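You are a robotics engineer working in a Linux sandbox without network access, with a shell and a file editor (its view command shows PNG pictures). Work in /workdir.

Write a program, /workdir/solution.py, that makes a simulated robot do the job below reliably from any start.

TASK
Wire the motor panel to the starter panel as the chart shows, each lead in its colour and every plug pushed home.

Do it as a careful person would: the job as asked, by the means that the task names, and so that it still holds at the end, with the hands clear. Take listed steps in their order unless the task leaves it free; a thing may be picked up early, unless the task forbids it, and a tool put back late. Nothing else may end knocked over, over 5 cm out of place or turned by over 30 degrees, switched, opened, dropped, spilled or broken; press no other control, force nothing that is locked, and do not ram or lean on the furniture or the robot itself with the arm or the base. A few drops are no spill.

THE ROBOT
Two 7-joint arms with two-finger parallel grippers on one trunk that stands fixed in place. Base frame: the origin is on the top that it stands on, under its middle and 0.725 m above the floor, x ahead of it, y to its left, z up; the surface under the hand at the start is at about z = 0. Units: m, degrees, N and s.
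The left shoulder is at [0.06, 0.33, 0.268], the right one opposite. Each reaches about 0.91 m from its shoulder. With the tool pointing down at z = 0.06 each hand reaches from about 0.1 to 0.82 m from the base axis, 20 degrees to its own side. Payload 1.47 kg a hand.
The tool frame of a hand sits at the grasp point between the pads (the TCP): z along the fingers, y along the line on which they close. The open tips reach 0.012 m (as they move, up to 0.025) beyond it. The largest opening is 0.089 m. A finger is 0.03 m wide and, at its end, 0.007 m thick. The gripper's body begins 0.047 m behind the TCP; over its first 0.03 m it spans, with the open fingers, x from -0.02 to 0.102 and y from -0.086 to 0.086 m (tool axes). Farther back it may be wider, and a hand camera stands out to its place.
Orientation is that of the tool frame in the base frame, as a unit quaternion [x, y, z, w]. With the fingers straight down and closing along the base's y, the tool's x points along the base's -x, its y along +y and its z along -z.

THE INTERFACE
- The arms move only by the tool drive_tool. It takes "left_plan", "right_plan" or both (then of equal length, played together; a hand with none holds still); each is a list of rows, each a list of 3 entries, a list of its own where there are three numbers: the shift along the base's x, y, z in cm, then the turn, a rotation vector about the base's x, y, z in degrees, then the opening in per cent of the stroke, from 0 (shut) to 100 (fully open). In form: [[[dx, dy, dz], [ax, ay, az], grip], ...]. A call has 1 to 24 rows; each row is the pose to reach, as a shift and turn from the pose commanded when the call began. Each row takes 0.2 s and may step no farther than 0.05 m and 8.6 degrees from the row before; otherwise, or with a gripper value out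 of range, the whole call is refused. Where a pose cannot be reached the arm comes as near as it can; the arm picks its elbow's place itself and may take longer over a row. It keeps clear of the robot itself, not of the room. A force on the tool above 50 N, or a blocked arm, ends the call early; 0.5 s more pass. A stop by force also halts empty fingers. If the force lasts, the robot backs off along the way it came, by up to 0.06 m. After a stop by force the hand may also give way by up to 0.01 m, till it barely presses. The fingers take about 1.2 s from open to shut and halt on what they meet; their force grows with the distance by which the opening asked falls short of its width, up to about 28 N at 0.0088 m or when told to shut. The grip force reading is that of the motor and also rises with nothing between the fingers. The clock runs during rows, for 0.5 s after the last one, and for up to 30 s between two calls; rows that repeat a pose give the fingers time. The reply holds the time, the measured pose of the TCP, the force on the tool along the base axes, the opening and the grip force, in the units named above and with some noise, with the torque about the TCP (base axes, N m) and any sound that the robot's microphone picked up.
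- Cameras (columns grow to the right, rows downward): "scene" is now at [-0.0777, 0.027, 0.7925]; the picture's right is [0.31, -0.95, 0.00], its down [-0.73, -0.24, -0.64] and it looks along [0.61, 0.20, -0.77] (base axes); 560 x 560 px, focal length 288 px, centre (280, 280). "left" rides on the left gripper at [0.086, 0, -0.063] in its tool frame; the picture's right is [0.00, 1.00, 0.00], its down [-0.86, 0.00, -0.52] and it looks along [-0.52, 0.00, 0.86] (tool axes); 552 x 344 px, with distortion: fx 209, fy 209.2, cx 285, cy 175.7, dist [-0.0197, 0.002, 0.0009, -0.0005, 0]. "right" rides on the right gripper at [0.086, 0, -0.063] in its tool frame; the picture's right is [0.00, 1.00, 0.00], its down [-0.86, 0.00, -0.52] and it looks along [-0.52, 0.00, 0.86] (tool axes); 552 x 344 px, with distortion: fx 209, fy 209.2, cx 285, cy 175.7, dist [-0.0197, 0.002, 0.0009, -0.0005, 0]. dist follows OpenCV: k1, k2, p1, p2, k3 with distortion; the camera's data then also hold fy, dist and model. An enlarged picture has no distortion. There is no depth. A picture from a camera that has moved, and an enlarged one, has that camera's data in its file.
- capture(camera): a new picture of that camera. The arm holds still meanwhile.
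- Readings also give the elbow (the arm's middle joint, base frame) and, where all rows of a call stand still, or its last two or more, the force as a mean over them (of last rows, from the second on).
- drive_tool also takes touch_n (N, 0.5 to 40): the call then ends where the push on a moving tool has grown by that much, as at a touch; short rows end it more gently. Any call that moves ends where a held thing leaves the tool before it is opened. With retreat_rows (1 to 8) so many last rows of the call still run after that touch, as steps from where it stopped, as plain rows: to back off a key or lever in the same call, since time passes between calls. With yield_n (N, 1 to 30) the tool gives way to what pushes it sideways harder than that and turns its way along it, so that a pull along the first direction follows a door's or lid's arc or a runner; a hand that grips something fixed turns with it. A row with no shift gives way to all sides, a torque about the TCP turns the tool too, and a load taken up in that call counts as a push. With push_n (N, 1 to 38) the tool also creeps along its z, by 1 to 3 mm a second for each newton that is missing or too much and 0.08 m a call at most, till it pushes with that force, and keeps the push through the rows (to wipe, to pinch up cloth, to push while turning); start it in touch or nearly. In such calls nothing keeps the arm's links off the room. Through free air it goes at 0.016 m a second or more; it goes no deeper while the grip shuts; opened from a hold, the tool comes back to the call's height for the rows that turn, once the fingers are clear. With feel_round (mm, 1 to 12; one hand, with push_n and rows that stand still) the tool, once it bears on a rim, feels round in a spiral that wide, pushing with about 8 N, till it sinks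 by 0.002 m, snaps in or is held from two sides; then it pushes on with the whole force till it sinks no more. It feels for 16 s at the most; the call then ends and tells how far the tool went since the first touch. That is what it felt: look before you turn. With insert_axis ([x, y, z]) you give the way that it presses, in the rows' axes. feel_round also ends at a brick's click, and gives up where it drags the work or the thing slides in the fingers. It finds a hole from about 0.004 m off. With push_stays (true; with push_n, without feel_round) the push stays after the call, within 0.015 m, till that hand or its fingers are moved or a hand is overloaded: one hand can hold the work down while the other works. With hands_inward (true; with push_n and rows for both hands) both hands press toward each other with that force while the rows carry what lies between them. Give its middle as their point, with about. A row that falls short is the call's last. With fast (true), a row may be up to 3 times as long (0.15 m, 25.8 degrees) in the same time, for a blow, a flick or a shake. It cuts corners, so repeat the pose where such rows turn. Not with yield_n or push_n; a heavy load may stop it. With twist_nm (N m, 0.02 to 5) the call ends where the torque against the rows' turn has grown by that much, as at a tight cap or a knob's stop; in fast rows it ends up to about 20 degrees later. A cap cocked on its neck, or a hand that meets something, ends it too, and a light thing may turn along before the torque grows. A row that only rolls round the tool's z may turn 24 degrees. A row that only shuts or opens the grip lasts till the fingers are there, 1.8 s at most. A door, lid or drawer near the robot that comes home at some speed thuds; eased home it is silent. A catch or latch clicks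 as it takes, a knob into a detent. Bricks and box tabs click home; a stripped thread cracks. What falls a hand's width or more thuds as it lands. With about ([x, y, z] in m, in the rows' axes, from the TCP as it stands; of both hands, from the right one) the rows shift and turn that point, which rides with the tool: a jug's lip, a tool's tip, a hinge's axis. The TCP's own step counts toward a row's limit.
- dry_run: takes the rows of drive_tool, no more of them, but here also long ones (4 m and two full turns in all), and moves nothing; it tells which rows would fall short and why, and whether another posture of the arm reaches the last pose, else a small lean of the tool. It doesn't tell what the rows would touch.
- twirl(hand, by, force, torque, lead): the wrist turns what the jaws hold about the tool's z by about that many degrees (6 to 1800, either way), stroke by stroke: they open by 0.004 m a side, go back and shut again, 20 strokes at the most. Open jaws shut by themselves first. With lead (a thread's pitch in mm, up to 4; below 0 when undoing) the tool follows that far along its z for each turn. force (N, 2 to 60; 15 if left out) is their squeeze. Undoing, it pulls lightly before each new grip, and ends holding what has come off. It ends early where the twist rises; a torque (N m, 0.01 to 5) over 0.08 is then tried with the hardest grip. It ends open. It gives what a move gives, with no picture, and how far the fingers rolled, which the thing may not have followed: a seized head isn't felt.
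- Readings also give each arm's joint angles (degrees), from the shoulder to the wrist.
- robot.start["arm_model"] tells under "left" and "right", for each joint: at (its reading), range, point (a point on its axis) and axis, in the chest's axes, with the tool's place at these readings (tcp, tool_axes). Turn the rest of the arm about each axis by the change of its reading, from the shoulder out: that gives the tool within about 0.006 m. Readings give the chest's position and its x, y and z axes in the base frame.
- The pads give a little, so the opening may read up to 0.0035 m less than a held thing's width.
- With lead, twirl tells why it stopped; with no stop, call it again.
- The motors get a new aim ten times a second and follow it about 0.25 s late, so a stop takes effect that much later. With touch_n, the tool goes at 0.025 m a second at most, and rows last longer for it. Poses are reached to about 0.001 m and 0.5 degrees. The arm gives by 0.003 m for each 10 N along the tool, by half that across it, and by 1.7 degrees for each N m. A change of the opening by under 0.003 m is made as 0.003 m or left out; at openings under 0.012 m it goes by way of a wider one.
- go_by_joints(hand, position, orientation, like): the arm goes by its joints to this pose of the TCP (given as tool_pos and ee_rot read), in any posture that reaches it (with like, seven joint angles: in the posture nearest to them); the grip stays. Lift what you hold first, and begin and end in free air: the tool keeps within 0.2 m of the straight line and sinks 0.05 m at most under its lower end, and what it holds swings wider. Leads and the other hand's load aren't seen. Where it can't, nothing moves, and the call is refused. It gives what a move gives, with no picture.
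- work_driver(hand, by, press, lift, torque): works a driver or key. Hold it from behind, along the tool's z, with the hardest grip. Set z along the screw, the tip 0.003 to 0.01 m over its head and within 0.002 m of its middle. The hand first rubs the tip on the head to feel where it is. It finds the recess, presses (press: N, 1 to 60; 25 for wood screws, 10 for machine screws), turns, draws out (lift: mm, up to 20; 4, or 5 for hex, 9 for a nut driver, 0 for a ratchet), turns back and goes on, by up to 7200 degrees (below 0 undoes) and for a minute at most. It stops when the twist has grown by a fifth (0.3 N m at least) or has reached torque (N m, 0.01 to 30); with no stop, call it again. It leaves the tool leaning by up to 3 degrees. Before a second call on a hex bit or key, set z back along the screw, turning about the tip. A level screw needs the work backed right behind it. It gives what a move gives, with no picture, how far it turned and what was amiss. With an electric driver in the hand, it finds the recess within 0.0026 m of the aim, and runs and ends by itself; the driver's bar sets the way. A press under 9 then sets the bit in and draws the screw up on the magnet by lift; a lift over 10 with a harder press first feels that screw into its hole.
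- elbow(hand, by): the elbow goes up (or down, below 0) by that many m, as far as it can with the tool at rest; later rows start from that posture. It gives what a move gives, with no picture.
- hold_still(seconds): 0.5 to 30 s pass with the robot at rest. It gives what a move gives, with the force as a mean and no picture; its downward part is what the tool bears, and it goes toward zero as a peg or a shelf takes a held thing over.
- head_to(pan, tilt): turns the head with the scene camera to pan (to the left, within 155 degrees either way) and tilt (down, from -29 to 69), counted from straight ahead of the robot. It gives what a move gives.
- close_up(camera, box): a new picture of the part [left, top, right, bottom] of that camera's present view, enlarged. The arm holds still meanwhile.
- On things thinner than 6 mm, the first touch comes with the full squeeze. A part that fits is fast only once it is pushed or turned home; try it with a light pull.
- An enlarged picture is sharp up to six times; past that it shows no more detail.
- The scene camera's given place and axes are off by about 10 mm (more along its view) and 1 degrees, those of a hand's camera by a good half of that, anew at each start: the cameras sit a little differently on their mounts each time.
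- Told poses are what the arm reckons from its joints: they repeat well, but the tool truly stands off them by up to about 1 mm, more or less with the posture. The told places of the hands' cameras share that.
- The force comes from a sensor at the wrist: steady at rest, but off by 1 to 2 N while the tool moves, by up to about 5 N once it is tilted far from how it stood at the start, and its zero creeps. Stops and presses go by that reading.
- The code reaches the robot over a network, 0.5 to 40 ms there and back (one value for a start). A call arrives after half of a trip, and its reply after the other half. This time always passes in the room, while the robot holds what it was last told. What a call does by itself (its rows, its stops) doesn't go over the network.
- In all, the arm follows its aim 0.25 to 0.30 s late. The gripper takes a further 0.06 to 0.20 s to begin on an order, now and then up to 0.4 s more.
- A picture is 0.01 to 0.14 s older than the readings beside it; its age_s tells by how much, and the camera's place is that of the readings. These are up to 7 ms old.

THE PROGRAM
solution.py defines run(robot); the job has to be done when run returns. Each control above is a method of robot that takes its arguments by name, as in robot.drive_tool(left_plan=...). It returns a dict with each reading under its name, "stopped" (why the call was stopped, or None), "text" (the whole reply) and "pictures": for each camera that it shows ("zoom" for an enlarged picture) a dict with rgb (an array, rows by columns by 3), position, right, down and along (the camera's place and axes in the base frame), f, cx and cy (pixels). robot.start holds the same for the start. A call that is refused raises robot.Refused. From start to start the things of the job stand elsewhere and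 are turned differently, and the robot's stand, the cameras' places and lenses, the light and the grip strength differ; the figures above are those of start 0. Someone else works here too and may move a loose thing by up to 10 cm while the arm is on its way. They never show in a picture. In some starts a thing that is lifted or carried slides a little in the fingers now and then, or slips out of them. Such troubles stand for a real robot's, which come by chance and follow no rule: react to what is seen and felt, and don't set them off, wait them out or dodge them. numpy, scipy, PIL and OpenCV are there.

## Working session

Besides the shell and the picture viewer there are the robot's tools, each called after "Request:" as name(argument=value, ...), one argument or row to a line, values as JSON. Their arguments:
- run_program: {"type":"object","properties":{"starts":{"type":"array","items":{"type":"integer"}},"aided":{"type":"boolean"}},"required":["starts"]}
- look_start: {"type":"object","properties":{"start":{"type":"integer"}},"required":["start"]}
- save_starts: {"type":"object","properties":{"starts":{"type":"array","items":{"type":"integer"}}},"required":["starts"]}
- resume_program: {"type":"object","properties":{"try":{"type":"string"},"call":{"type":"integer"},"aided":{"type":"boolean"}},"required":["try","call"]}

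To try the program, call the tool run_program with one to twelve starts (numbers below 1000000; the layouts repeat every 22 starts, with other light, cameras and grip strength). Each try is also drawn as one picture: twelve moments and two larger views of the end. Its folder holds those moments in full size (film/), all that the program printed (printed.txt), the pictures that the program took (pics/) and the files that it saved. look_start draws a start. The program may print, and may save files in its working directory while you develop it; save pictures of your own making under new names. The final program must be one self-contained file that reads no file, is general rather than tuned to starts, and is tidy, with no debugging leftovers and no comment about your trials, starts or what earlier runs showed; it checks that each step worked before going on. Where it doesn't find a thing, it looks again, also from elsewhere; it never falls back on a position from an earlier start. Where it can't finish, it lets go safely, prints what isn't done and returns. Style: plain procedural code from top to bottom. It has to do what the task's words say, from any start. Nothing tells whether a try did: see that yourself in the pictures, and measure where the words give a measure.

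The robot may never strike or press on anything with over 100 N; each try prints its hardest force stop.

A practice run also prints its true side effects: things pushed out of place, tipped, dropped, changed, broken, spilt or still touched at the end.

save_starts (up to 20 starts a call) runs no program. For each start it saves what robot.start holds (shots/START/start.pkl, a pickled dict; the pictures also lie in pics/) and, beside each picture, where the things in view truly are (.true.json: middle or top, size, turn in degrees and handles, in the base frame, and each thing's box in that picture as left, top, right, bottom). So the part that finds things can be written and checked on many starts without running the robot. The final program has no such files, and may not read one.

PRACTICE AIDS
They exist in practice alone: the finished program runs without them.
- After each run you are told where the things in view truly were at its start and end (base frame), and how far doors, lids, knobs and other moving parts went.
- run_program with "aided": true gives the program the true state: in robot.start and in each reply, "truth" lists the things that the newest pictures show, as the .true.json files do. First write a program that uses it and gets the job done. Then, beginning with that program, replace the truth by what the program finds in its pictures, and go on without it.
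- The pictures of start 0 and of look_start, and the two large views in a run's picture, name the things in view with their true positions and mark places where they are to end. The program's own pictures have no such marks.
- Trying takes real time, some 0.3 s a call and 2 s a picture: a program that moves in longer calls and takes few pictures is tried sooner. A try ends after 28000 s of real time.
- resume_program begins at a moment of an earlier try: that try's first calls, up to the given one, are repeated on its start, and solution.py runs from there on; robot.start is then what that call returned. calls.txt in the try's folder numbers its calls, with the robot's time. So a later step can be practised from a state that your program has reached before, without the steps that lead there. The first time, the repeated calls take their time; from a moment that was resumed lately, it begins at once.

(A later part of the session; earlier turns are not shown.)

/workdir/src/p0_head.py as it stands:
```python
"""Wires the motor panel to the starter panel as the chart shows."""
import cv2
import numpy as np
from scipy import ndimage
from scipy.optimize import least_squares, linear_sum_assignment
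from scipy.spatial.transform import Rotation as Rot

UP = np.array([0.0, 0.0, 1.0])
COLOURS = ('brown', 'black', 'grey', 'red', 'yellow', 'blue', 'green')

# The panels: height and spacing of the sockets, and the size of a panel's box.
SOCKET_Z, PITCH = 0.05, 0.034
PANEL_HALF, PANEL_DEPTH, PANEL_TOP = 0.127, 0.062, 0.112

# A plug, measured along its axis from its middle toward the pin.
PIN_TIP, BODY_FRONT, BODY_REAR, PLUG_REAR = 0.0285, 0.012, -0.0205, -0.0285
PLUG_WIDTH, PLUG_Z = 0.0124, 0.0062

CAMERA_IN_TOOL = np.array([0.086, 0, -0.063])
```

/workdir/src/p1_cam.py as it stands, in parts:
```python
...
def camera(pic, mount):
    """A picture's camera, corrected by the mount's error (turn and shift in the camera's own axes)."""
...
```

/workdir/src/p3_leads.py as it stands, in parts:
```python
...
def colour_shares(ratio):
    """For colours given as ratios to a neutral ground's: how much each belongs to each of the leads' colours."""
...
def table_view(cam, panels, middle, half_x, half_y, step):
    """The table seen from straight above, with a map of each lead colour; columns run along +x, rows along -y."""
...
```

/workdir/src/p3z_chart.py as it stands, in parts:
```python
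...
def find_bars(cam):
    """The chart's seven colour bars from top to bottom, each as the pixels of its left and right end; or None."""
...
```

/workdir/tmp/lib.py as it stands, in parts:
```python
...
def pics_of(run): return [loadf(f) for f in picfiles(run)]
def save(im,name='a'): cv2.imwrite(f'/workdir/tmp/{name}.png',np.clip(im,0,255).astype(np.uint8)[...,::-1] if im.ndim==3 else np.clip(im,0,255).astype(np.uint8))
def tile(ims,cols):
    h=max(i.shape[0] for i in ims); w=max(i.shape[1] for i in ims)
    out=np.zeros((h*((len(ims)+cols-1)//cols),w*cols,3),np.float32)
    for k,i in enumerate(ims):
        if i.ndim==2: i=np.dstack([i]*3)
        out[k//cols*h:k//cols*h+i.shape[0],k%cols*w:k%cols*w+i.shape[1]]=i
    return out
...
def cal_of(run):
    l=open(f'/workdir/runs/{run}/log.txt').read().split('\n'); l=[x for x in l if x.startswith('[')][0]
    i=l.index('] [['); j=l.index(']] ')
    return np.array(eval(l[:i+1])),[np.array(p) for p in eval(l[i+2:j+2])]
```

```bash
cd /workdir; cat src/p3_leads.py src/p3z_chart.py src/p4_move.py
```

```text
# ---------------------------------------------------------------- leads on the table

def ramp(value, low, high):
    return np.clip((value - low) / (high - low), 0, 1)


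def panel_corners(panel, margin=0.0):
    along, out = panel_axes(panel)
    foot = panel[:3] * [1, 1, 0]
    return np.array([foot + a * (PANEL_HALF + margin) * along + b * out + c * UP for a in (-1, 1)
                     for b in (margin, -PANEL_DEPTH - margin) for c in (0, PANEL_TOP + margin)])


def colour_shares(ratio):
    """For colours given as ratios to a neutral ground's: how much each belongs to each of the leads' colours."""
    red, green, blue = np.moveaxis(ratio, -1, 0)
    hue = np.degrees(np.arctan2(np.sqrt(3) * (green - blue), 2 * red - green - blue))
    spread, light = np.ptp(ratio, axis=-1), np.log(ratio.mean(-1))
    fullness = spread / ratio.max(-1)
    vivid = ramp(spread, 0.25, 0.5)
    return {'red': vivid * ((hue > -25) & (hue <= 8)),
            'brown': ramp(spread, 0.13, 0.26) * ((hue > 8) & (hue <= 34)),
            'yellow': vivid * ((hue > 34) & (hue <= 80)),
            'green': ramp(spread, 0.2, 0.4) * ((hue > 80) & (hue <= 170)),
            'blue': vivid * ramp(fullness, 0.15, 0.25) * ((hue > -170) & (hue <= -100)),
            'grey': (1 - ramp(fullness, 0.18, 0.26)) * ramp(light + np.clip(blue - red, -0.1, 0.1), 0.17, 0.32),
            'black': (1 - ramp(spread, 0.13, 0.22)) * ramp(-light, 0.15, 0.4)}


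def table_view(cam, panels, middle, half_x, half_y, step):
    """The table seen from straight above, with a map of each lead colour; columns run along +x, rows along -y."""
    corner = np.array([middle[0] - half_x, middle[1] + half_y, PLUG_Z])
    points = grid(corner, np.array([step, 0, 0]), np.array([0, -step, 0]), int(2 * half_x / step), int(2 * half_y / step))
    rgb, seen = sample(cam, points)
    hidden = np.zeros(cam['rgb'].shape[:2], np.uint8)
    for panel in panels:
        cv2.fillConvexPoly(hidden, cv2.convexHull(project(cam, panel_corners(panel, 0.003)).astype(np.int32)), 1)
    seen &= sample(cam, points, hidden)[0] == 0
    logs = np.log(cv2.GaussianBlur(rgb, (0, 0), 0.0005 / step) + 6)
    if seen.sum() < 500:
        seen[:] = False
        tint = np.zeros_like(logs)
    else:
        cast = logs - logs.mean(2, keepdims=True)
        bare = seen & (np.linalg.norm(cast - np.median(cast[seen], 0), axis=2) < 0.14)
        bare = cv2.erode(bare.astype(np.uint8), np.ones((3, 3), np.uint8)) > 0
        nearest = ndimage.distance_transform_edt(~bare, return_distances=False, return_indices=True)
        shrink = step / 0.002
        small = cv2.resize(rgb[tuple(nearest)], None, fx=shrink, fy=shrink, interpolation=cv2.INTER_AREA)
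        ground = cv2.GaussianBlur(cv2.medianBlur(small.astype(np.uint8), 31).astype(np.float32), (0, 0), 1.5)
        tint = logs - np.log(cv2.resize(ground, rgb.shape[1::-1], interpolation=cv2.INTER_LINEAR) + 6)
    maps = {name: (share * seen).astype(np.float32) for name, share in colour_shares(np.exp(tint)).items()}
    return {'corner': corner, 'step': step, 'rgb': rgb, 'tint': tint, 'seen': seen, 'maps': maps,
            'taken': np.minimum(sum(maps.values()), 1), 'from': cam['at']}


def plug_axes(yaw):
    """Unit vectors toward a plug's pin and across it; at yaw 0 the pin points along -y."""
    return np.array([np.sin(yaw), -np.cos(yaw), 0.0]), np.array([np.cos(yaw), np.sin(yaw), 0.0])


def view_at(view, image, x, y, yaw, along, across):
    """An image of a table view, read at points given in the axes of plugs at (x, y, yaw): one row a plug."""
    x, y, yaw = (np.reshape(value, (-1, 1)) for value in np.broadcast_arrays(x, y, yaw))
    columns = (x + along * np.sin(yaw) + across * np.cos(yaw) - view['corner'][0]) / view['step']
    rows = (view['corner'][1] - y + along * np.cos(yaw) - across * np.sin(yaw)) / view['step']
    return cv2.remap(image.astype(np.float32, copy=False), columns.astype(np.float32), rows.astype(np.float32), cv2.INTER_LINEAR)


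def plug_pattern():
    """Points round a plug, with weights for its own colour there, for bare table and for metal."""
    along, across = (part.ravel() for part in np.meshgrid(np.arange(-0.0445, 0.042, 0.001), np.arange(-0.0115, 0.012, 0.001)))
    side = np.abs(across)
    body = (along > BODY_REAR) & (along < BODY_FRONT) & (side < 0.006)
    neck = ((along > PLUG_REAR) & (along < BODY_REAR) & (side < 0.004)) | ((along < PLUG_REAR) & (side < 0.002))
    pin = (along > BODY_FRONT) & (along < PIN_TIP) & (side < 0.002)
    beyond = (along > PIN_TIP + 0.002) & (side < 0.003)
    around = ~(body | neck | pin) & (along > PLUG_REAR - 0.006) & (along < BODY_FRONT + 0.012)
    inside = (body | neck) / body.sum()
    return along, across, inside - (0.7 * around + beyond) / body.sum(), -inside, pin / body.sum()


def plug_parts():
    """The corners of a plug's body, neck and pin: along its axis, across it and upward."""
    turn = np.radians(np.arange(0, 360, 30))
    ring = np.c_[np.cos(turn), np.sin(turn)]
    square = np.array([(a * u, b * v) for u, v in ((1, 0.68), (0.68, 1)) for a in (-1, 1) for b in (-1, 1)]) * PLUG_WIDTH / 2
    return [np.array([(along, *point) for along, section in sections for point in section]) for sections in (
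        ((BODY_FRONT, square), (BODY_REAR + 0.002, square), (BODY_REAR, 0.75 * square)),
        ((BODY_REAR, 0.0043 * ring), (PLUG_REAR, 0.0043 * ring)),
        ((BODY_FRONT, 0.002 * ring), (PIN_TIP, 0.0018 * ring)))]


def outline_points(shapes, spacing):
    """Points and normals on the outline that several convex sets of flat points make together."""
    hulls = [cv2.convexHull(np.float32(shape / spacing))[:, 0] for shape in shapes]
    points, normals = [], []
    for hull in hulls:
        for a, b in zip(hull, np.roll(hull, -1, 0)):
            count = int(round(np.linalg.norm(b - a)))
            for k in range(count):
                point = a + (b - a) * (k + 0.5) / count
                if all(other is hull or cv2.pointPolygonTest(other, tuple(map(float, point)), True) < -0.5 for other in hulls):
                    points.append(point * spacing)
                    normals.append(unit([b[1] - a[1], a[0] - b[0]]))
    return np.array(points), np.array(normals)


def fit_outline(view, pose):
    """Moves a plug's pose till its outline, as the camera sees it, lies on the picture's edges."""
    ahead, across = plug_axes(pose[2])
    eye = np.array([ahead, across, UP]) @ (view['from'] - [pose[0], pose[1], PLUG_Z])
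    points, normals = outline_points([eye[:2] + (part - eye)[:, :2] * eye[2] / (eye[2] - part[:, 2:]) for part in plug_parts()], 0.0008)
    reach = max(0.0007, view['step'])
    weight = 1 + 2 * np.abs(normals[:, 0])

    def strength(poses):
        inner, outer = (view_at(view, view['tint'], *poses.T, *(points + side * reach * normals).T) for side in (-1, 1))
        return np.tanh(np.linalg.norm(inner - outer, axis=2) / 0.6) @ weight / weight.sum()

    for count, size in ((4, 0.0009), (2, 0.0004), (1, 0.0002)):
        steps = (np.indices((2 * count + 1,) * 3).reshape(3, -1).T - count) * size
        near = pose + np.c_[steps[:, :2] @ np.array([ahead, across])[:, :2], 40 * steps[:, 2]]
        values = strength(near)
        pose = near[values.argmax()]
    return pose, values.max()


def find_plugs(view, colour):
    """The plugs of one colour that lie in a table view, best first, each as {'at', 'yaw', 'score', 'cover'}."""
    own = view['maps'][colour]
    bare = (view['seen'] * (1 - view['taken'])).astype(np.float32)
    metal = view['maps']['grey'] - (own if colour != 'grey' else 0)
    along, across, own_weight, bare_weight, pin_weight = plug_pattern()

    def scores(x, y, yaw):
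        return sum(view_at(view, image, x, y, yaw, along, across) @ weight
                   for image, weight in ((own, own_weight), (bare, bare_weight), (metal, pin_weight)))

    thick = cv2.GaussianBlur(own, (0, 0), 0.004 / view['step'])
    plugs = []
    for _ in range(8):
        _, most, _, (column, row) = cv2.minMaxLoc(thick)
        if most < 0.45:
            break
        cv2.circle(thick, (column, row), int(0.012 / view['step']), 0, -1)
        yaws, shifts = (part.ravel() for part in np.meshgrid(np.radians(np.arange(0, 360, 10)), np.arange(-0.010, 0.021, 0.005)))
        tries = np.c_[view['corner'][0] + column * view['step'] + shifts * np.sin(yaws),
                      view['corner'][1] - row * view['step'] - shifts * np.cos(yaws), yaws]
        first = scores(*tries.T)
        best = tries[first.argmax()]
        flipped = tries[np.where(np.cos(yaws - best[2]) < 0, first, -9).argmax()]
        fits = []
        for pose in (best, flipped):
            for size in (0.002, 0.002, 0.001, 0.001, 0.0005, 0.0005, 0.00025):
                near = pose + (np.indices((3, 3, 3)).reshape(3, -1).T - 1) * [size, size, 35 * size]
                values = scores(*near.T)
                pose = near[values.argmax()]
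            fits.append((values.max(), pose))
        score, pose = max(fits, key=lambda fit: fit[0])
        if score > 0.45:
            pose, edge = fit_outline(view, pose)
            plugs.append({'at': np.array([pose[0], pose[1], PLUG_Z]), 'yaw': (pose[2] + np.pi) % (2 * np.pi) - np.pi, 'edge': edge,
                          'score': score, 'colour': colour, 'lead': abs(fits[0][0] - fits[1][0])})
    kept = []
    for plug in sorted(plugs, key=lambda plug: -plug['score']):
        if all(not same_plug(plug, other) for other in kept):
            kept.append(plug)
    return kept


def same_plug(plug, other):
    ahead, across = plug_axes(other['yaw'])
    return abs((plug['at'] - other['at']) @ ahead) < 0.03 and abs((plug['at'] - other['at']) @ across) < 0.01


# ---------------------------------------------------------------- the chart

def find_bars(cam):
    """The chart's seven colour bars from top to bottom, each as the pixels of its left and right end; or None."""
    ink = cv2.GaussianBlur(cam['rgb'].min(2), (0, 0), 0.6)
    paper = cv2.morphologyEx(ink, cv2.MORPH_CLOSE, np.ones((41, 1), np.uint8))
    up = unit(cam['axes'][:2] @ UP)
    right = np.array([-up[1], up[0]])
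    for level in (0.86, 0.82, 0.9, 0.78):
        bars = []
        for outline in cv2.findContours((ink < level * paper).astype(np.uint8), cv2.RETR_LIST, cv2.CHAIN_APPROX_NONE)[0]:
            hull = cv2.convexHull(outline)
            thick, long = sorted(cv2.minAreaRect(hull)[1])
            if long > 60 and 5 < long / max(thick, 1) < 20 and cv2.contourArea(outline) > 0.7 * thick * long:
                points = outline[:, 0].astype(float)
                line = cv2.fitLine(points.astype(np.float32), cv2.DIST_L2, 0, 0.01, 0.01).ravel()
                way = line[:2] * np.sign(line[:2] @ right)
                offsets = points - line[2:]
                reach = offsets[np.abs(offsets @ [-way[1], way[0]]) < 1.5] @ way
                bars.append(line[2:] + np.outer([reach.min(), reach.max()], way))
        bars = np.reshape(sorted(bars, key=lambda bar: -bar.mean(0) @ up), (-1, 2, 2))
        for bar in bars:
            length = np.linalg.norm(bar[1] - bar[0])
            stack = bars[(np.abs((bars - bar) @ right) < 0.2 * length).all(1) & (np.abs((bars - bar) @ up) < 0.7 * length).all(1)]
            if len(stack) == 7 and np.diff(stack.mean(1) @ up).std() < 0.025 * length:
                return stack
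    return None


def glyph(patch):
    """The print in a patch, cut to its bounds and brought to a standard size, for comparing by dot product."""
    dark = np.clip(1 - patch.max(2) / np.percentile(patch.max(2), 80), 0, 1)
    count, labels, stats, _ = cv2.connectedComponentsWithStats((dark > 0.5 * dark.max()).astype(np.uint8))
    tall = [k for k in range(1, count) if 0.3 < stats[k, cv2.CC_STAT_HEIGHT] / len(dark) < 0.97]
    left, top, width, height = cv2.boundingRect(np.isin(labels, tall).astype(np.uint8))
    if not tall:
        return np.zeros(40 * 24)
    shape = cv2.GaussianBlur(cv2.resize(dark[top:top + height, left:left + width], (40, 24), interpolation=cv2.INTER_AREA), (0, 0), 1.2)
    return unit(shape.ravel() - shape.mean())


def socket_labels(cam, panel):
    """The labels printed above a panel's sockets."""
    along, step = panel_axes(panel)[0], 0.0004
    return [glyph(sample(cam, grid(socket + 0.0165 * along + 0.0375 * UP, -step * along, -step * UP, 83, 66))[0])
            for socket in panel_sockets(panel)]


def read_chart(cam, labels):
    """For each colour the numbers of its two sockets (0 to 6 on one panel, 7 to 13 on the other); None if unclear."""
    bars = find_bars(cam)
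    if bars is None:
        return None
    flat = np.array([[(200, 30 + 60 * row), (600, 30 + 60 * row)] for row in range(7)], float)
    sheet = cv2.warpPerspective(cam['rgb'].astype(np.float32), cv2.findHomography(bars.reshape(-1, 2), flat.reshape(-1, 2))[0],
                                (800, 420), borderMode=cv2.BORDER_REPLICATE)
    colours, printed = [], []
    for row in sheet.reshape(7, 60, 800, 3):
        paper = np.median(row[:, 184:194], (0, 1))
        shares = colour_shares(np.median(row[22:38, 210:260], (0, 1)) / (0.42 * paper) + 0.01)
        colours.append(max(shares, key=shares.get))
        printed += [glyph(row[:, 60:192]), glyph(row[:, 608:740])]
    likeness = np.array(printed) @ np.transpose(labels)
    cells, sockets = linear_sum_assignment(-likeness)
    pairs = np.sort(sockets.reshape(7, 2))
    if len(set(colours)) < 7 or likeness[cells, sockets].min() < 0.6 or (pairs // 7 != [0, 1]).any():
        return None
    return {colour: tuple(pair.tolist()) for colour, pair in zip(colours, pairs)}


# ---------------------------------------------------------------- moving the left hand

def attitude(angles):
    """The tool pointing down with its camera toward +y, leant toward -y (pitch) and +x (roll), then turned (yaw)."""
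    yaw, pitch, roll = angles
    return Rot.from_euler('xyz', [-pitch, -roll, yaw], degrees=True) * Rot.from_euler('z', -90, degrees=True) * Rot.from_quat([0, 1, 0, 0])


def tool_at(job):
    return np.array(job['now']['left_tool_pos'])


def drive(job, rows, **options):
    """Plays rows on the left arm; tells whether they ran to their end."""
    job['now'] = job['robot'].drive_tool(left_plan=rows, **options)
    trace(job)
    return not job['now']['stopped']


def rows_to(job, position, angles, most=22):
    """Rows of a straight way toward a pose, no more than one call takes, and the share of the way they cover."""
    shift, turn = position - tool_at(job), np.subtract(angles, job['angles'])
    count = int(max(np.linalg.norm(shift) / 0.04, np.abs(turn).sum() / 7)) + 1
    back = Rot.from_quat(job['now']['left_ee_rot']).inv()
    shares = np.arange(1, min(count, most) + 1) / count
    return [[(100 * share * shift).tolist(), (attitude(job['angles'] + share * turn) * back).as_rotvec(degrees=True).tolist(),
             job['opening']] for share in shares], shares[-1]


def read_angles(job):
    """The tool's yaw, pitch and roll, with the yaw counted on from its last value."""
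    turn = Rot.from_quat(job['now']['left_ee_rot']) * attitude((0, 0, 0)).inv()
    pitch, roll, yaw = turn.as_euler('xyz', degrees=True) * [-1, -1, 1]
    return yaw, pitch, roll


def move(job, position, angles=None, opening=None, **options):
    """Moves the tool in a straight line; tells whether it arrived."""
    angles = job['angles'] if angles is None else np.array(angles, float)
    job['opening'] = job['opening'] if opening is None else opening
    share = 0
    while share < 1:
        rows, share = rows_to(job, position, angles)
        arrived = drive(job, rows, **options)
        aim = job['angles'] + share * (angles - job['angles'])
        yaw, pitch, roll = read_angles(job)
        middle = (aim[0] + job['angles'][0]) / 2
        job['angles'] = np.array([middle + (yaw - middle + 180) % 360 - 180, pitch, roll])
        if not arrived or np.abs(job['angles'] - aim).max() > 3:
            return False
        job['angles'] = aim
    return np.linalg.norm(tool_at(job) - position) < 0.004


def settle(job, position, within=0.0003):
    """Corrects the tool's place till it reads as asked."""
    for _ in range(4):
        if np.linalg.norm(tool_at(job) - position) > within:
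            move(job, position)


def set_opening(job, opening):
    job['opening'] = opening
    drive(job, [[[0, 0, 0], [0, 0, 0], opening]])


def look(job, box=None):
    """A picture of the left hand's camera, whole or a part of it enlarged."""
    if box is None:
        return job['robot'].capture(camera='left')['pictures']['left']
    return job['robot'].close_up(camera='left', box=list(box))['pictures']['zoom']


def tool_for_view(target, angles, distance, below):
    """Where the tool must be for its camera to see a point from that far, so many degrees below the picture's middle."""
    slant = np.radians(31 + below)
    return target - attitude(angles).apply(CAMERA_IN_TOOL + distance * np.array([-np.sin(slant), 0, np.cos(slant)]))
```

```bash
cd /workdir; cat dev_trace.py exp_begin.py exp_ops.py tmp/lib.py tmp/t9.py; head -c 1500 exp_cals.py
```

```text
def log(*a):
    open('log.txt', 'a').write(' '.join(str(x) for x in a) + '\n')


def trace(job):
    r = job['now']
    extra = [l[:150] for l in r['text'].split('\n') if not l.startswith(('left_', 'right_', 'chest', 'head pan', 'clock', 'left joints', 'right joints', 'hardest', 'stops so'))]
    log('   ', r['clock'], r['left_tool_pos'], np.round(read_angles(job), 1), 'F', r['left_contact_force'], 'w', r['left_gripper_width'], extra or '')


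np.set_printoptions(precision=4, suppress=True, linewidth=170)


def begin(robot, labels=False):
    job = {'robot': robot, 'now': robot.start, 'opening': 100}
    shift = np.array([0.48, -0.14, 0.48]) - robot.start['right_tool_pos']
    n = int(np.linalg.norm(shift) / 0.04) + 1
    robot.drive_tool(right_plan=[[list(100 * shift * k / n), [0, 0, 0], 100] for k in range(1, n + 1)])
    job['angles'] = np.array([0, 35.0, 0])
    job['now'] = robot.go_by_joints(hand='left', position=list(tool_for_view(np.array([0.5, 0.07, 0.05]), job['angles'], 0.32, -15)),
                                    orientation=list(attitude(job['angles']).as_quat()), like=[5, 0, 0, 110, 35, 70, 80])
    pics = [look(job)]
    rows = find_socket_rows(camera(pics[0], np.zeros(6)))
    panels = [np.r_[r[3], np.arctan2(*(r[6] - r[0])[1::-1]), np.linalg.norm(r[6] - r[0]) / 6] for r in rows]
    for n, yaw, pitch, d, below in ((0, 0, 50, .22, -20), (0, -28, 30, .22, -10), (0, 0, 5, .21, 8), (1, 0, 5, .21, 8), (1, 28, 30, .22, -10), (1, 0, 50, .22, -20)):
        move(job, tool_for_view(panels[n][:3], (yaw, pitch, 0), d, below), (yaw, pitch, 0))
        pics.append(look(job))
        if labels and pitch == 50:
            look(job, [145, 20, 425, 196])
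    job['mount'], job['panels'], count, err = calibrate(pics, panels, np.zeros(6))
    log(job['mount'].tolist(), [p.tolist() for p in job['panels']], count, err)
    return job


import pickle
WIRING = {'brown': (6, 13), 'black': (5, 12), 'grey': (4, 11), 'red': (2, 10), 'yellow': (1, 9), 'blue': (3, 8), 'green': (0, 7)}
STILL = [[0, 0, 0], [0, 0, 0], 0]

def quick_begin(robot, cal):
    job = {'robot': robot, 'now': robot.start, 'opening': 100}
    shift = np.array([0.48, -0.14, 0.48]) - robot.start['right_tool_pos']
    n = int(np.linalg.norm(shift) / 0.04) + 1
    robot.drive_tool(right_plan=[[list(100 * shift * k / n), [0, 0, 0], 100] for k in range(1, n + 1)])
    job['angles'] = np.array([0, 0.0, 0])
    job['now'] = robot.go_by_joints(hand='left', position=[0.5, 0.2, 0.25], orientation=list(attitude(job['angles']).as_quat()), like=[15, 0, 0, 110, 0, 70, 105])
    job['mount'], job['panels'] = np.array(cal[0]), [np.array(p) for p in cal[1]]
    job['sockets'] = np.vstack([panel_sockets(p) for p in job['panels']])
    return job

def top(job, x, y=0.26, opening=100):
    ang = (0, -10, 10 * (x > 0.6))
    move(job, np.array([x, y, 0.36]) - attitude(ang).apply(CAMERA_IN_TOOL), ang, opening)
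    cam = camera(look(job, [115, 0, 455, 214]), job['mount'])
    return table_view(cam, job['panels'], [x + 0.05 * (x > 0.6), y - 0.06], 0.25, 0.2, 0.0008)

def loose(job, v, colour, least=0.7):
    return sorted([p for p in find_plugs(v, colour) if p['score'] > least and not (p['at'][1] < 0.11 and 0.24 < p['at'][0] < 0.76)][:2], key=lambda p: p['at'][0])

def take(job, plug, roll=0, refine=True, z=0.0275):
    ahead, _ = plug_axes(plug['yaw'])
    yaw = np.degrees(plug['yaw'])
    move(job, plug['at'] * [1, 1, 0] - 0.01 * ahead + 0.006 * UP - attitude((yaw, 0, roll)).apply([0, 0, 0.114]), (yaw, 0, roll), 100)
    v = table_view(camera(look(job, [165, 65, 405, 216]), job['mount']), job['panels'], plug['at'], 0.07, 0.07, 0.0004)
    near = [p for p in find_plugs(v, plug['colour']) if np.linalg.norm(p['at'] - plug['at']) < 0.02]
    log('near', plug['at'], yaw, [(p['at'], np.degrees(p['yaw']), p['score']) for p in near])
    plug = near[0] if near and refine else plug
    ahead, _ = plug_axes(plug['yaw'])
    ang = (np.degrees(plug['yaw']), 0, roll)
    axis = attitude(ang).apply([0, 0, 1])
    tip = plug['at'] * [1, 1, 0] - 0.01 * ahead + (z - 0.0257 + 0.017 * np.sin(np.radians(roll))) * UP
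    at = tip - 0.0257 * axis
    move(job, at + 0.07 * UP, ang, 26)
    move(job, at + 0.02 * UP)
    move(job, at, touch_n=6)
    if roll:
        move(job, at - 0.004 * np.sin(np.radians(roll)) * UP, opening=0)
    set_opening(job, 0)
    return at, ahead

def insert(job, n, dx=0, dz=0, release=True, push=25):
    pre = job['sockets'][n] + [dx, 0.043, 0.0214 + dz]
    if np.linalg.norm(tool_at(job) - pre) > 0.04:
        move(job, pre * [1, 1, 0] + [0, 0.015, 0.11], (0, 0, 0))
    move(job, pre)
    look(job, [205, 215, 365, 315])
    drive(job, [STILL] * 3, push_n=push, insert_axis=[0, -1, 0], feel_round=4)
    log(job['now']['text'].split('\n')[-6:])
    look(job, [205, 215, 365, 315])
    if release:
        set_opening(job, 26)
        move(job, tool_at(job) + 0.07 * UP)

def plough(job, plug, y=0.27):
    at, ahead = take(job, plug)
    move(job, np.array([at[0], y + 0.01, 0.029]), (0, 0, 0))
    set_opening(job, 26)
    move(job, tool_at(job) + 0.07 * UP)

def scene(job, at):
    pic = job['robot'].capture(camera='scene')['pictures']['scene']
    u, v = project(camera(pic, np.zeros(6)), np.array(at))
    return lambda h: job['robot'].close_up(camera='scene', box=[int(u - h), int(v - h), int(u + h), int(v + h)])
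import glob, json, os, cv2, numpy as np
np.set_printoptions(precision=4,suppress=True,linewidth=170)
exec(''.join(open(f).read() for f in sorted(glob.glob('/workdir/src/p*.py'))))
def loadf(f):
    c=json.load(open(f[:-4]+'.json')); c['rgb']=cv2.imread(f)[:,:,::-1].copy(); return c
def num(f): return int(os.path.basename(f).split('_')[0])
def picfiles(run): return [f for f in sorted(glob.glob(f'/workdir/runs/{run}/pics/*.png'),key=num) if num(f)>0]
def pics_of(run): return [loadf(f) for f in picfiles(run)]
def save(im,name='a'): cv2.imwrite(f'/workdir/tmp/{name}.png',np.clip(im,0,255).astype(np.uint8)[...,::-1] if im.ndim==3 else np.clip(im,0,255).astype(np.uint8))
def tile(ims,cols):
    h=max(i.shape[0] for i in ims); w=max(i.shape[1] for i in ims)
    out=np.zeros((h*((len(ims)+cols-1)//cols),w*cols,3),np.float32)
    for k,i in enumerate(ims):
        if i.ndim==2: i=np.dstack([i]*3)
        out[k//cols*h:k//cols*h+i.shape[0],k%cols*w:k%cols*w+i.shape[1]]=i
    return out
PAINT={'red':(255,0,0),'brown':(150,80,20),'yellow':(255,255,0),'green':(0,200,0),'blue':(0,80,255),'grey':(255,255,255),'black':(255,0,255)}
def paint(v):
    im=np.zeros(v['rgb'].shape,np.float32)+40*v['seen'][...,None]
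    for c,m in v['maps'].items(): im+=m[...,None]*np.array(PAINT[c])
    return im
def px(v,p): return (int(round((p[0]-v['corner'][0])/v['step'])),int(round((v['corner'][1]-p[1])/v['step'])))
def drawplug(im,v,p):
    a,_=plug_axes(p['yaw']); cv2.arrowedLine(im,px(v,p['at']-0.029*a),px(v,p['at']+0.029*a),(0,255,255),1,tipLength=.15)
    cv2.putText(im,'%s %.2f'%(p['colour'][:3],p['score']),px(v,p['at']+0.04*a-[0.015,0,0]),0,0.33,(0,255,255),1)
def truth(s):
    th={}
    for c in ['scene','left','right']:
        for t in json.load(open(f'/workdir/shots/{s%22}/pics/000_{c}.true.json'))['things']:
            if 'plug' in t['name']: th[(t['name'],tuple(t['centre']))]=t
    return list(th.values())
def cal_of(run):
    l=open(f'/workdir/runs/{run}/log.txt').read().split('\n'); l=[x for x in l if x.startswith('[')][0]
    i=l.index('] [['); j=l.index(']] ')
    return np.array(eval(l[:i+1])),[np.array(p) for p in eval(l[i+2:j+2])]
from lib import *
import lib
G=[]; og=lib.glyph
def g(p):
    r=og(p); G.append((p,r)); return r
lib.glyph=g
for s in range(11):
    G.clear()
    P=pics_of(f'011_start{s}'); m,p=cal_of(f'011_start{s}')
    L=lib.socket_labels(camera(P[2],m),p[0])+lib.socket_labels(camera(P[8],m),p[1])
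    w=lib.read_chart(camera(P[10],m),L)
    if len(G)==28:
        M=np.array([x[1] for x in G[14:]])@np.array(L).T; o=np.sort(M,1)
        print(s,w,o[:,-1].min().round(2),(o[:,-1]-o[:,-2]).min().round(2),find_bars(camera(P[9],m)) is not None)
    else: print(s,'no bars')
    if s==0: save(tile([x[0] for x in G],14))
STARTS = {0: [0.3485, 0.3042, 0.3467], 1: [0.2441, 0.6855, 0.3936], 2: [0.3584, 0.2928, 0.3273], 3: [0.3438, 0.3092, 0.3634], 4: [0.4424, 0.413, 0.3084], 5: [0.3474, 0.3047, 0.3622], 6: [0.3964, 0.3671, 0.4006], 7: [0.3364, 0.3179, 0.3899], 8: [0.363, 0.2872, 0.3509], 9: [0.2995, 0.2525, 0.4031], 10: [0.3709, 0.2761, 0.303]}
CALS = {0: ([-0.005014, 0.000326, -0.003208, -0.002035, -0.003434, 0.003062], [[0.367435, 0.07437, 0.049423, -0.002398, 0.034067], [0.6317, 0.07392, 0.049506, -0.001524, 0.034102]]), 1: ([0.005226, 0.01086, 0.00263, 0.001875, -0.000755, -0.005101], [[0.368435, 0.074901, 0.049528, -0.00085, 0.03407], [0.632683, 0.074597, 0.049419, -0.000714, 0.03409]]), 2: ([-0.011226, 0.004789, -7.1e-05, 0.001593, -0.001554, 0.001839], [[0.36957, 0.074794, 0.04962, 0.00215, 0.034101], [0.633836, 0.075354, 0.049634, 0.002119, 0.034075]]), 3: ([0.002679, 0.004958, -0.002555, -0.006539, -0.00023, 0.005733], [[0.367588, 0.074876, 0.050411, -0.000393, 0.034088], [0.631716, 0.074797, 0.050326, 7.8e-05, 0.03405]]), 4: ([0.000601, 0.002328, -0.005179, 0.002329, -0.003626, -0.000567], [[0.368796, 0.074576, 0.049832, 0.00164, 0.034069], [0.632688, 0.074958, 0.049704, 0.001929, 0.034004]]), 5: ([-0.004397, 0.003605, -0.004384, 0.001069, 0.008956, -0.005841], [[0.366586, 0.07449, 0.049162, -0.000807, 0.03409], [0.630492, 0.074077, 0.048982, -0.000762, 0.033989]]), 6: ([0.00156, 0.004454, -0.004558, -0.002973, 0.003078, 0.003609], [[0.368151, 0.074848, 0.049625, 0.000405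, 0.034074], [
```

```bash
cd /workdir; cat tmp/v.py; cat exp3.py; cat > tmp/t10.py <<'E'
from lib import *
ims=[]
for s in (3,9,0,5):
    P=pics_of(f'011_start{s}')
    ims.append(P[10]['rgb'])
save(tile(ims,2))
print(ims[0].shape)
E
cd tmp; python t10.py
```

```text
import sys, glob, cv2, numpy as np, os
# usage: v.py run cols scale n1 n2 ...
run=glob.glob(f'/workdir/runs/{sys.argv[1]}*')[0]; cols=int(sys.argv[2]); sc=float(sys.argv[3])
fs=[]
for n in sys.argv[4:]:
    if '-' in n:
        a,b=map(int,n.split('-')); fs+=[f for f in sorted(glob.glob(run+'/pics/*.png'),key=lambda f:int(os.path.basename(f).split('_')[0])) if a<=int(os.path.basename(f).split('_')[0])<=b]
    else: fs+=sorted(glob.glob(run+'/pics/%03d_*.png'%int(n)))
ims=[]
for f in fs:
    im=cv2.imread(f); c=np.zeros((348,552,3),np.uint8)
    if im.shape[0]>348: im=cv2.resize(im,(348,348),interpolation=cv2.INTER_AREA)
    c[:im.shape[0],:im.shape[1]]=im
    c=cv2.resize(c,None,fx=sc,fy=sc,interpolation=cv2.INTER_CUBIC if sc>1 else cv2.INTER_AREA)
    cv2.putText(c,os.path.basename(f)[:-4],(3,14),0,0.5,(255,0,255),1); ims.append(c)
while len(ims)%cols: ims.append(ims[0]*0)
cv2.imwrite('/workdir/tmp/a.png',np.vstack([np.hstack(ims[i:i+cols]) for i in range(0,len(ims),cols)]))

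def twist(job):
    lo, hi = loose(job, top(job, 0.33), 'grey')
    at, ahead = take(job, hi)
    move(job, at + 0.08 * UP - 0.02 * ahead)
    insert(job, 4)
    lo, = loose(job, top(job, 0.33), 'grey')[:1]
    at, ahead = take(job, lo)
    move(job, at + 0.08 * UP - 0.02 * ahead)
    shot = scene(job, [0.5, 0.2, 0.05])
    move(job, np.array([0.55, 0.2, 0.12]), (0, 0, 0))
    shot(90)
    insert(job, 11)
    top(job, 0.5)
    shot(90)

def feel(job):
    lo, hi = loose(job, top(job, 0.38), 'green')
    at, ahead = take(job, lo)
    move(job, at + 0.08 * UP - 0.02 * ahead)
    move(job, job['sockets'][2] + [0, 0.06, 0.0214], (0, 0, 0))
    log('small')
    for d in ([0.3, 0, 0], [0.3, 0, 0], [0.3, 0, 0], [-0.3, 0, 0], [-0.3, 0, 0], [0, 0, 0.3], [0, 0, 0.3], [0, 0, -0.3], [0, -5, 0], [0, -5, 0], [0, 10, 0], [0, -5, 0], [0, -5, 0], [0, 0, 0], [0, 0, 0]):
        drive(job, [[[v / 10 for v in d], [0, 0, 0], 0]])
    for dx, dz in ((0, 0), (0.002, 0), (0, 0.0025), (0, -0.0025), (-0.003, 0.002)):
        log('offset', dx, dz)
        insert(job, 2, dx, dz, release=False)
        drive(job, [[[0, 1, 0], [0, 0, 0], 0]], touch_n=3)
        move(job, tool_at(job) + [0, 0.03, 0])

def far(job):
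    v = top(job, 0.7)
    log([(p['at'], p['score']) for p in find_plugs(v, 'black')])
    at, ahead = take(job, {'at': np.array([0.816, 0.140, 0.006]), 'yaw': np.radians(2), 'colour': 'black'}, 20, False)
    look(job, [205, 215, 365, 315])
    move(job, at + [-0.04, 0.02, 0.08])
    insert(job, 5)
    v = top(job, 0.7)
    log([(p['at'], np.degrees(p['yaw']), p['score']) for p in find_plugs(v, 'black')])
    for x, y in ((0.72, 0.17), (0.6, 0.18), (0.6, 0.28), (0.45, 0.3)):
        move(job, np.array([x, y, 0.1]), (30, 0, 0))
        for yaw in (70, 80, 90, 100, 120):
            text = job['robot'].dry_run(left_plan=[[[0, 0, 0], [0, 0, yaw - 30], 100], [[0, 0, -7.2], [0, 0, yaw - 30], 100]])['text']
            log(x, y, yaw, job['now']['left_joint angles'], text[:260])

def push_back(colours):
    def go(job):
        for colour, x in colours:
            for end in (0, 1):
                plugs = [p for p in loose(job, top(job, x), colour, 0.5) if p['at'][1] < 0.26]
                if plugs:
                    plough(job, min(plugs, key=lambda p: p['at'][1]), 0.275)
        top(job, 0.42)
        job['robot'].hold_still(seconds=20)
        top(job, 0.42)
    return go

def hoist(job):
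    plugs = loose(job, top(job, 0.22, 0.2), 'yellow')
    shot = scene(job, [0.35, 0.1, 0.3])
    move(job, np.array([0.35, 0.1, 0.3]), (-60, 0, 0), 26)
    set_opening(job, 26)
    shot(55)
    move(job, np.array([0.35, 0.1, 0.3]), (30, 0, 0), 26)
    shot(55)
    at, ahead = take(job, plugs[-1])
    move(job, at + 0.08 * UP - 0.02 * ahead)
    shot = scene(job, [0.35, 0.25, 0.15])
    move(job, np.array([0.25, 0.15, 0.25]), (0, 0, 0))
    shot(130)
    move(job, np.array([0.3, 0.2, 0.42]), (0, 0, 0))
    shot(130)
    move(job, np.array([0.38, 0.22, 0.42]), (0, 0, 0))
    shot(130)
    job['robot'].hold_still(seconds=1)
    shot(130)
    move(job, np.array([0.38, 0.22, 0.34]), (0, 0, 0))
    shot(130)
    move(job, np.array([0.5, 0.22, 0.24]), (0, 0, 0))
    shot(130)
    insert(job, 9)
    top(job, 0.42)

def run(robot):
    s = min(STARTS, key=lambda s: np.linalg.norm(np.subtract(STARTS[s], robot.start['left_tool_pos'])))
    job = quick_begin(robot, CALS[s])
    {2: twist, 7: feel, 5: far, 3: push_back((('brown', 0.5), ('grey', 0.33))), 4: hoist, 8: push_back((('grey', 0.38),))}[s](job)
(347, 552, 3)
```

View /workdir/tmp/a.png

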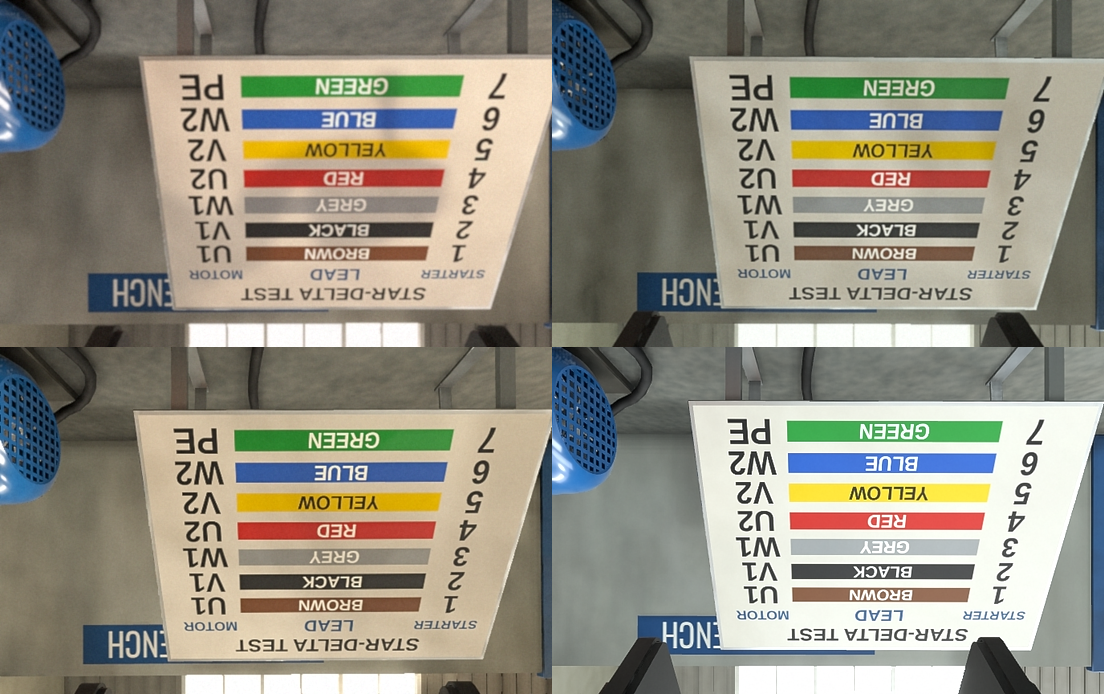

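```bash
cd /workdir; python - <<'E'
s=open('src/p3z_chart.py').read()
s=s.replace("""    ink = cv2.GaussianBlur(cam['rgb'].min(2), (0, 0), 0.6)
    paper = cv2.morphologyEx(ink, cv2.MORPH_CLOSE, np.ones((41, 1), np.uint8))
""","""    smooth = cv2.GaussianBlur(cam['rgb'], (0, 0), 0.6)
    ink = (smooth / (cv2.morphologyEx(smooth, cv2.MORPH_CLOSE, np.ones((41, 1), np.uint8)) + 1.0)).min(2)
""").replace("(ink < level * paper)","(ink < level)").replace("for level in (0.86, 0.82, 0.9, 0.78):","for level in (0.82, 0.86, 0.78, 0.9, 0.74):")
open('src/p3z_chart.py','w').write(s)
E
cd tmp; python t9.py
```

```text
0 {'brown': (6, 13), 'black': (5, 12), 'grey': (4, 11), 'red': (2, 10), 'yellow': (1, 9), 'blue': (3, 8), 'green': (0, 7)} 0.97 0.22 True
1 {'brown': (6, 13), 'black': (5, 12), 'grey': (4, 11), 'red': (2, 10), 'yellow': (1, 9), 'blue': (3, 8), 'green': (0, 7)} 0.98 0.23 True
2 {'brown': (6, 13), 'black': (5, 12), 'grey': (4, 11), 'red': (2, 10), 'yellow': (1, 9), 'blue': (3, 8), 'green': (0, 7)} 0.96 0.22 True
3 {'brown': (6, 13), 'black': (5, 12), 'grey': (4, 11), 'red': (2, 10), 'yellow': (1, 9), 'blue': (3, 8), 'green': (0, 7)} 0.96 0.22 False
4 {'brown': (6, 13), 'black': (5, 12), 'grey': (4, 11), 'red': (2, 10), 'yellow': (1, 9), 'blue': (3, 8), 'green': (0, 7)} 0.97 0.23 True
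5 {'brown': (6, 13), 'black': (5, 12), 'grey': (4, 11), 'red': (2, 10), 'yellow': (1, 9), 'blue': (3, 8), 'green': (0, 7)} 0.96 0.21 True
6 {'brown': (6, 13), 'black': (5, 12), 'grey': (4, 11), 'red': (2, 10), 'yellow': (1, 9), 'blue': (3, 8), 'green': (0, 7)} 0.98 0.23 True
7 {'brown': (6, 13), 'black': (5, 12), 'grey': (4, 11), 'red': (2, 10), 'yellow': (1, 9), 'blue': (3, 8), 'green': (0, 7)} 0.96 0.22 True
8 {'brown': (6, 13), 'black': (5, 12), 'grey': (4, 11), 'red': (2, 10), 'yellow': (1, 9), 'blue': (3, 8), 'green': (0, 7)} 0.97 0.22 True
9 None 0.97 0.22 True
10 {'brown': (6, 13), 'black': (5, 12), 'grey': (4, 11), 'red': (2, 10), 'yellow': (1, 9), 'blue': (3, 8), 'green': (0, 7)} 0.97 0.24 False
```

```bash
cd /workdir/tmp; cat > t10.py <<'E'
from lib import *
for s in range(11):
    P=pics_of(f'011_start{s}'); m,p=cal_of(f'011_start{s}')
    cam=camera(P[10],m); bars=find_bars(cam)
    flat = np.array([[(200, 30 + 60 * row), (600, 30 + 60 * row)] for row in range(7)], float)
    sheet = cv2.warpPerspective(cam['rgb'].astype(np.float32), cv2.findHomography(bars.reshape(-1, 2), flat.reshape(-1, 2))[0],(800, 420), borderMode=cv2.BORDER_REPLICATE)
    print(s,[ (np.median(row[22:38, 210:260], (0, 1))/np.median(row[:, 184:194], (0, 1))).round(2).tolist() for row in sheet.reshape(7,60,800,3)])
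E
python t10.py
```

```text
0 [[0.5899999737739563, 0.4399999976158142, 0.3700000047683716], [0.3400000035762787, 0.3499999940395355, 0.3700000047683716], [0.7300000190734863, 0.7599999904632568, 0.8100000023841858], [0.9100000262260437, 0.3400000035762787, 0.33000001311302185], [1.0399999618530273, 0.8899999856948853, 0.0], [0.30000001192092896, 0.47999998927116394, 0.9399999976158142], [0.30000001192092896, 0.7099999785423279, 0.3700000047683716]]
1 [[0.5699999928474426, 0.41999998688697815, 0.36000001430511475], [0.3100000023841858, 0.3199999928474426, 0.3400000035762787], [0.7200000286102295, 0.75, 0.7900000214576721], [0.9100000262260437, 0.3100000023841858, 0.3100000023841858], [1.0700000524520874, 0.9300000071525574, 0.25], [0.27000001072883606, 0.4699999988079071, 0.9399999976158142], [0.27000001072883606, 0.7200000286102295, 0.36000001430511475]]
2 [[0.5699999928474426, 0.4099999964237213, 0.3400000035762787], [0.28999999165534973, 0.30000001192092896, 0.3199999928474426], [0.7200000286102295, 0.75, 0.7900000214576721], [0.9100000262260437, 0.30000001192092896, 0.30000001192092896], [1.0499999523162842, 0.9200000166893005, 0.23999999463558197], [0.27000001072883606, 0.47999998927116394, 0.9399999976158142], [0.27000001072883606, 0.7099999785423279, 0.36000001430511475]]
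3 [[0.5799999833106995, 0.4000000059604645, 0.3199999928474426], [0.25999999046325684, 0.27000001072883606, 0.28999999165534973], [0.6499999761581421, 0.6800000071525574, 0.7200000286102295], [0.7900000214576721, 0.25999999046325684, 0.25999999046325684], [1.0299999713897705, 0.8999999761581421, 0.03999999910593033], [0.23999999463558197, 0.44999998807907104, 0.9200000166893005], [0.25, 0.6899999976158142, 0.3199999928474426]]
4 [[0.5699999928474426, 0.4099999964237213, 0.3400000035762787], [0.30000001192092896, 0.30000001192092896, 0.3199999928474426], [0.7099999785423279, 0.7400000095367432, 0.7900000214576721], [0.9200000166893005, 0.3100000023841858, 0.3100000023841858], [1.0499999523162842, 0.9200000166893005, 0.23999999463558197], [0.2800000011920929, 0.47999998927116394, 0.9399999976158142], [0.2800000011920929, 0.7099999785423279, 0.3700000047683716]]
5 [[0.6000000238418579, 0.4399999976158142, 0.3700000047683716], [0.33000001311302185, 0.33000001311302185, 0.3499999940395355], [0.7400000095367432, 0.7599999904632568, 0.800000011920929], [0.9300000071525574, 0.33000001311302185, 0.3199999928474426], [1.0299999713897705, 0.9399999976158142, 0.28999999165534973], [0.30000001192092896, 0.49000000953674316, 0.9300000071525574], [0.28999999165534973, 0.7200000286102295, 0.3700000047683716]]
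6 [[0.5699999928474426, 0.4099999964237213, 0.3499999940395355], [0.30000001192092896, 0.3100000023841858, 0.33000001311302185], [0.7200000286102295, 0.75, 0.800000011920929], [0.9200000166893005, 0.3100000023841858, 0.3100000023841858], [1.0499999523162842, 0.9100000262260437, 0.23999999463558197], [0.25999999046325684, 0.46000000834465027, 0.9200000166893005], [0.25999999046325684, 0.699999988079071, 0.3499999940395355]]
7 [[0.5699999928474426, 0.41999998688697815, 0.3499999940395355], [0.30000001192092896, 0.3100000023841858, 0.33000001311302185], [0.7200000286102295, 0.75, 0.7900000214576721], [0.9300000071525574, 0.3100000023841858, 0.30000001192092896], [1.059999942779541, 0.9200000166893005, 0.23999999463558197], [0.27000001072883606, 0.4699999988079071, 0.9399999976158142], [0.27000001072883606, 0.7200000286102295, 0.36000001430511475]]
8 [[0.5699999928474426, 0.41999998688697815, 0.3400000035762787], [0.3100000023841858, 0.3100000023841858, 0.3199999928474426], [0.7200000286102295, 0.75, 0.7900000214576721], [0.9300000071525574, 0.3100000023841858, 0.30000001192092896], [1.0800000429153442, 0.9300000071525574, 0.0], [0.2800000011920929, 0.49000000953674316, 0.9900000095367432], [0.27000001072883606, 0.7200000286102295, 0.3499999940395355]]
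9 [[0.6100000143051147, 0.4699999988079071, 0.4000000059604645], [0.3499999940395355, 0.3700000047683716, 0.38999998569488525], [0.7400000095367432, 0.7799999713897705, 0.8299999833106995], [0.9900000095367432, 0.36000001430511475, 0.3700000047683716], [1.149999976158142, 1.0, 0.0], [0.3199999928474426, 0.5199999809265137, 1.0099999904632568], [0.30000001192092896, 0.7200000286102295, 0.38999998569488525]]
10 [[0.550000011920929, 0.4000000059604645, 0.33000001311302185], [0.2800000011920929, 0.2800000011920929, 0.30000001192092896], [0.7300000190734863, 0.7599999904632568, 0.800000011920929], [0.9100000262260437, 0.2800000011920929, 0.2800000011920929], [1.059999942779541, 0.9200000166893005, 0.20999999344348907], [0.25999999046325684, 0.46000000834465027, 0.9399999976158142], [0.25999999046325684, 0.7200000286102295, 0.3499999940395355]]
```

```bash
cd /workdir; python - <<'E'
s=open('src/p3z_chart.py').read()
s=s.replace("""    colours, printed = [], []
""","""    inks, printed = [], []
""").replace("""        paper = np.median(row[:, 184:194], (0, 1))
        shares = colour_shares(np.median(row[22:38, 210:260], (0, 1)) / (0.42 * paper) + 0.01)
        colours.append(max(shares, key=shares.get))
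""","""        inks.append(np.median(row[22:38, 210:260], (0, 1)) / (np.median(row[:, 184:194], (0, 1)) + 1))
""").replace("""    if len(set(colours)) < 7 or likeness""","""    unlike = np.linalg.norm(np.array(inks)[:, None] - list(INKS.values()), axis=2)
    rows, colours = linear_sum_assignment(unlike)
    if unlike[rows, colours].max() > 0.4 or likeness""").replace("{colour: tuple(pair.tolist()) for colour, pair in zip(colours, pairs)}","{COLOURS[colour]: tuple(pair.tolist()) for colour, pair in zip(colours, pairs)}")
open('src/p3z_chart.py','w').write(s)
s=open('src/p0_head.py').read()
s=s.replace("""COLOURS = ('brown', 'black', 'grey', 'red', 'yellow', 'blue', 'green')
""","""
# The leads' colours in print, as shares of the paper's red, green and blue.
INKS = {'brown': (0.57, 0.42, 0.35), 'black': (0.31, 0.31, 0.33), 'grey': (0.72, 0.75, 0.79), 'red': (0.92, 0.31, 0.31),
        'yellow': (1.0, 0.92, 0.2), 'blue': (0.27, 0.48, 0.94), 'green': (0.27, 0.72, 0.36)}
COLOURS = list(INKS)
""")
open('src/p0_head.py','w').write(s)
E
cd tmp; python t9.py | cut -c1-200; cat > t11.py <<'E'
from lib import *
import sys
ims=[]
for s in map(int,sys.argv[1:]):
    P=pics_of(f'011_start{s}'); m,p=cal_of(f'011_start{s}')
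    vs=[table_view(camera(P[k],m),p,[0.5,0.19],0.42,0.2,0.0011) for k in (12,13)]
    a=np.where(vs[0]['seen'][...,None],vs[0]['rgb'],vs[1]['rgb']*vs[1]['seen'][...,None])
    ims.append(a)
save(tile(ims,2))
E
python t11.py 0 1 2 3 4 5 6 7
```

```text
0 {'brown': (6, 13), 'black': (5, 12), 'grey': (4, 11), 'red': (2, 10), 'yellow': (1, 9), 'blue': (3, 8), 'green': (0, 7)} 0.97 0.22 True
1 {'brown': (6, 13), 'black': (5, 12), 'grey': (4, 11), 'red': (2, 10), 'yellow': (1, 9), 'blue': (3, 8), 'green': (0, 7)} 0.98 0.23 True
2 {'brown': (6, 13), 'black': (5, 12), 'grey': (4, 11), 'red': (2, 10), 'yellow': (1, 9), 'blue': (3, 8), 'green': (0, 7)} 0.96 0.22 True
3 {'brown': (6, 13), 'black': (5, 12), 'grey': (4, 11), 'red': (2, 10), 'yellow': (1, 9), 'blue': (3, 8), 'green': (0, 7)} 0.96 0.22 False
4 {'brown': (6, 13), 'black': (5, 12), 'grey': (4, 11), 'red': (2, 10), 'yellow': (1, 9), 'blue': (3, 8), 'green': (0, 7)} 0.97 0.23 True
5 {'brown': (6, 13), 'black': (5, 12), 'grey': (4, 11), 'red': (2, 10), 'yellow': (1, 9), 'blue': (3, 8), 'green': (0, 7)} 0.96 0.21 True
6 {'brown': (6, 13), 'black': (5, 12), 'grey': (4, 11), 'red': (2, 10), 'yellow': (1, 9), 'blue': (3, 8), 'green': (0, 7)} 0.98 0.23 True
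7 {'brown': (6, 13), 'black': (5, 12), 'grey': (4, 11), 'red': (2, 10), 'yellow': (1, 9), 'blue': (3, 8), 'green': (0, 7)} 0.96 0.22 True
8 {'brown': (6, 13), 'black': (5, 12), 'grey': (4, 11), 'red': (2, 10), 'yellow': (1, 9), 'blue': (3, 8), 'green': (0, 7)} 0.97 0.22 True
9 {'brown': (6, 13), 'black': (5, 12), 'grey': (4, 11), 'red': (2, 10), 'yellow': (1, 9), 'blue': (3, 8), 'green': (0, 7)} 0.97 0.22 True
10 {'brown': (6, 13), 'black': (5, 12), 'grey': (4, 11), 'red': (2, 10), 'yellow': (1, 9), 'blue': (3, 8), 'green': (0, 7)} 0.97 0.24 False
```

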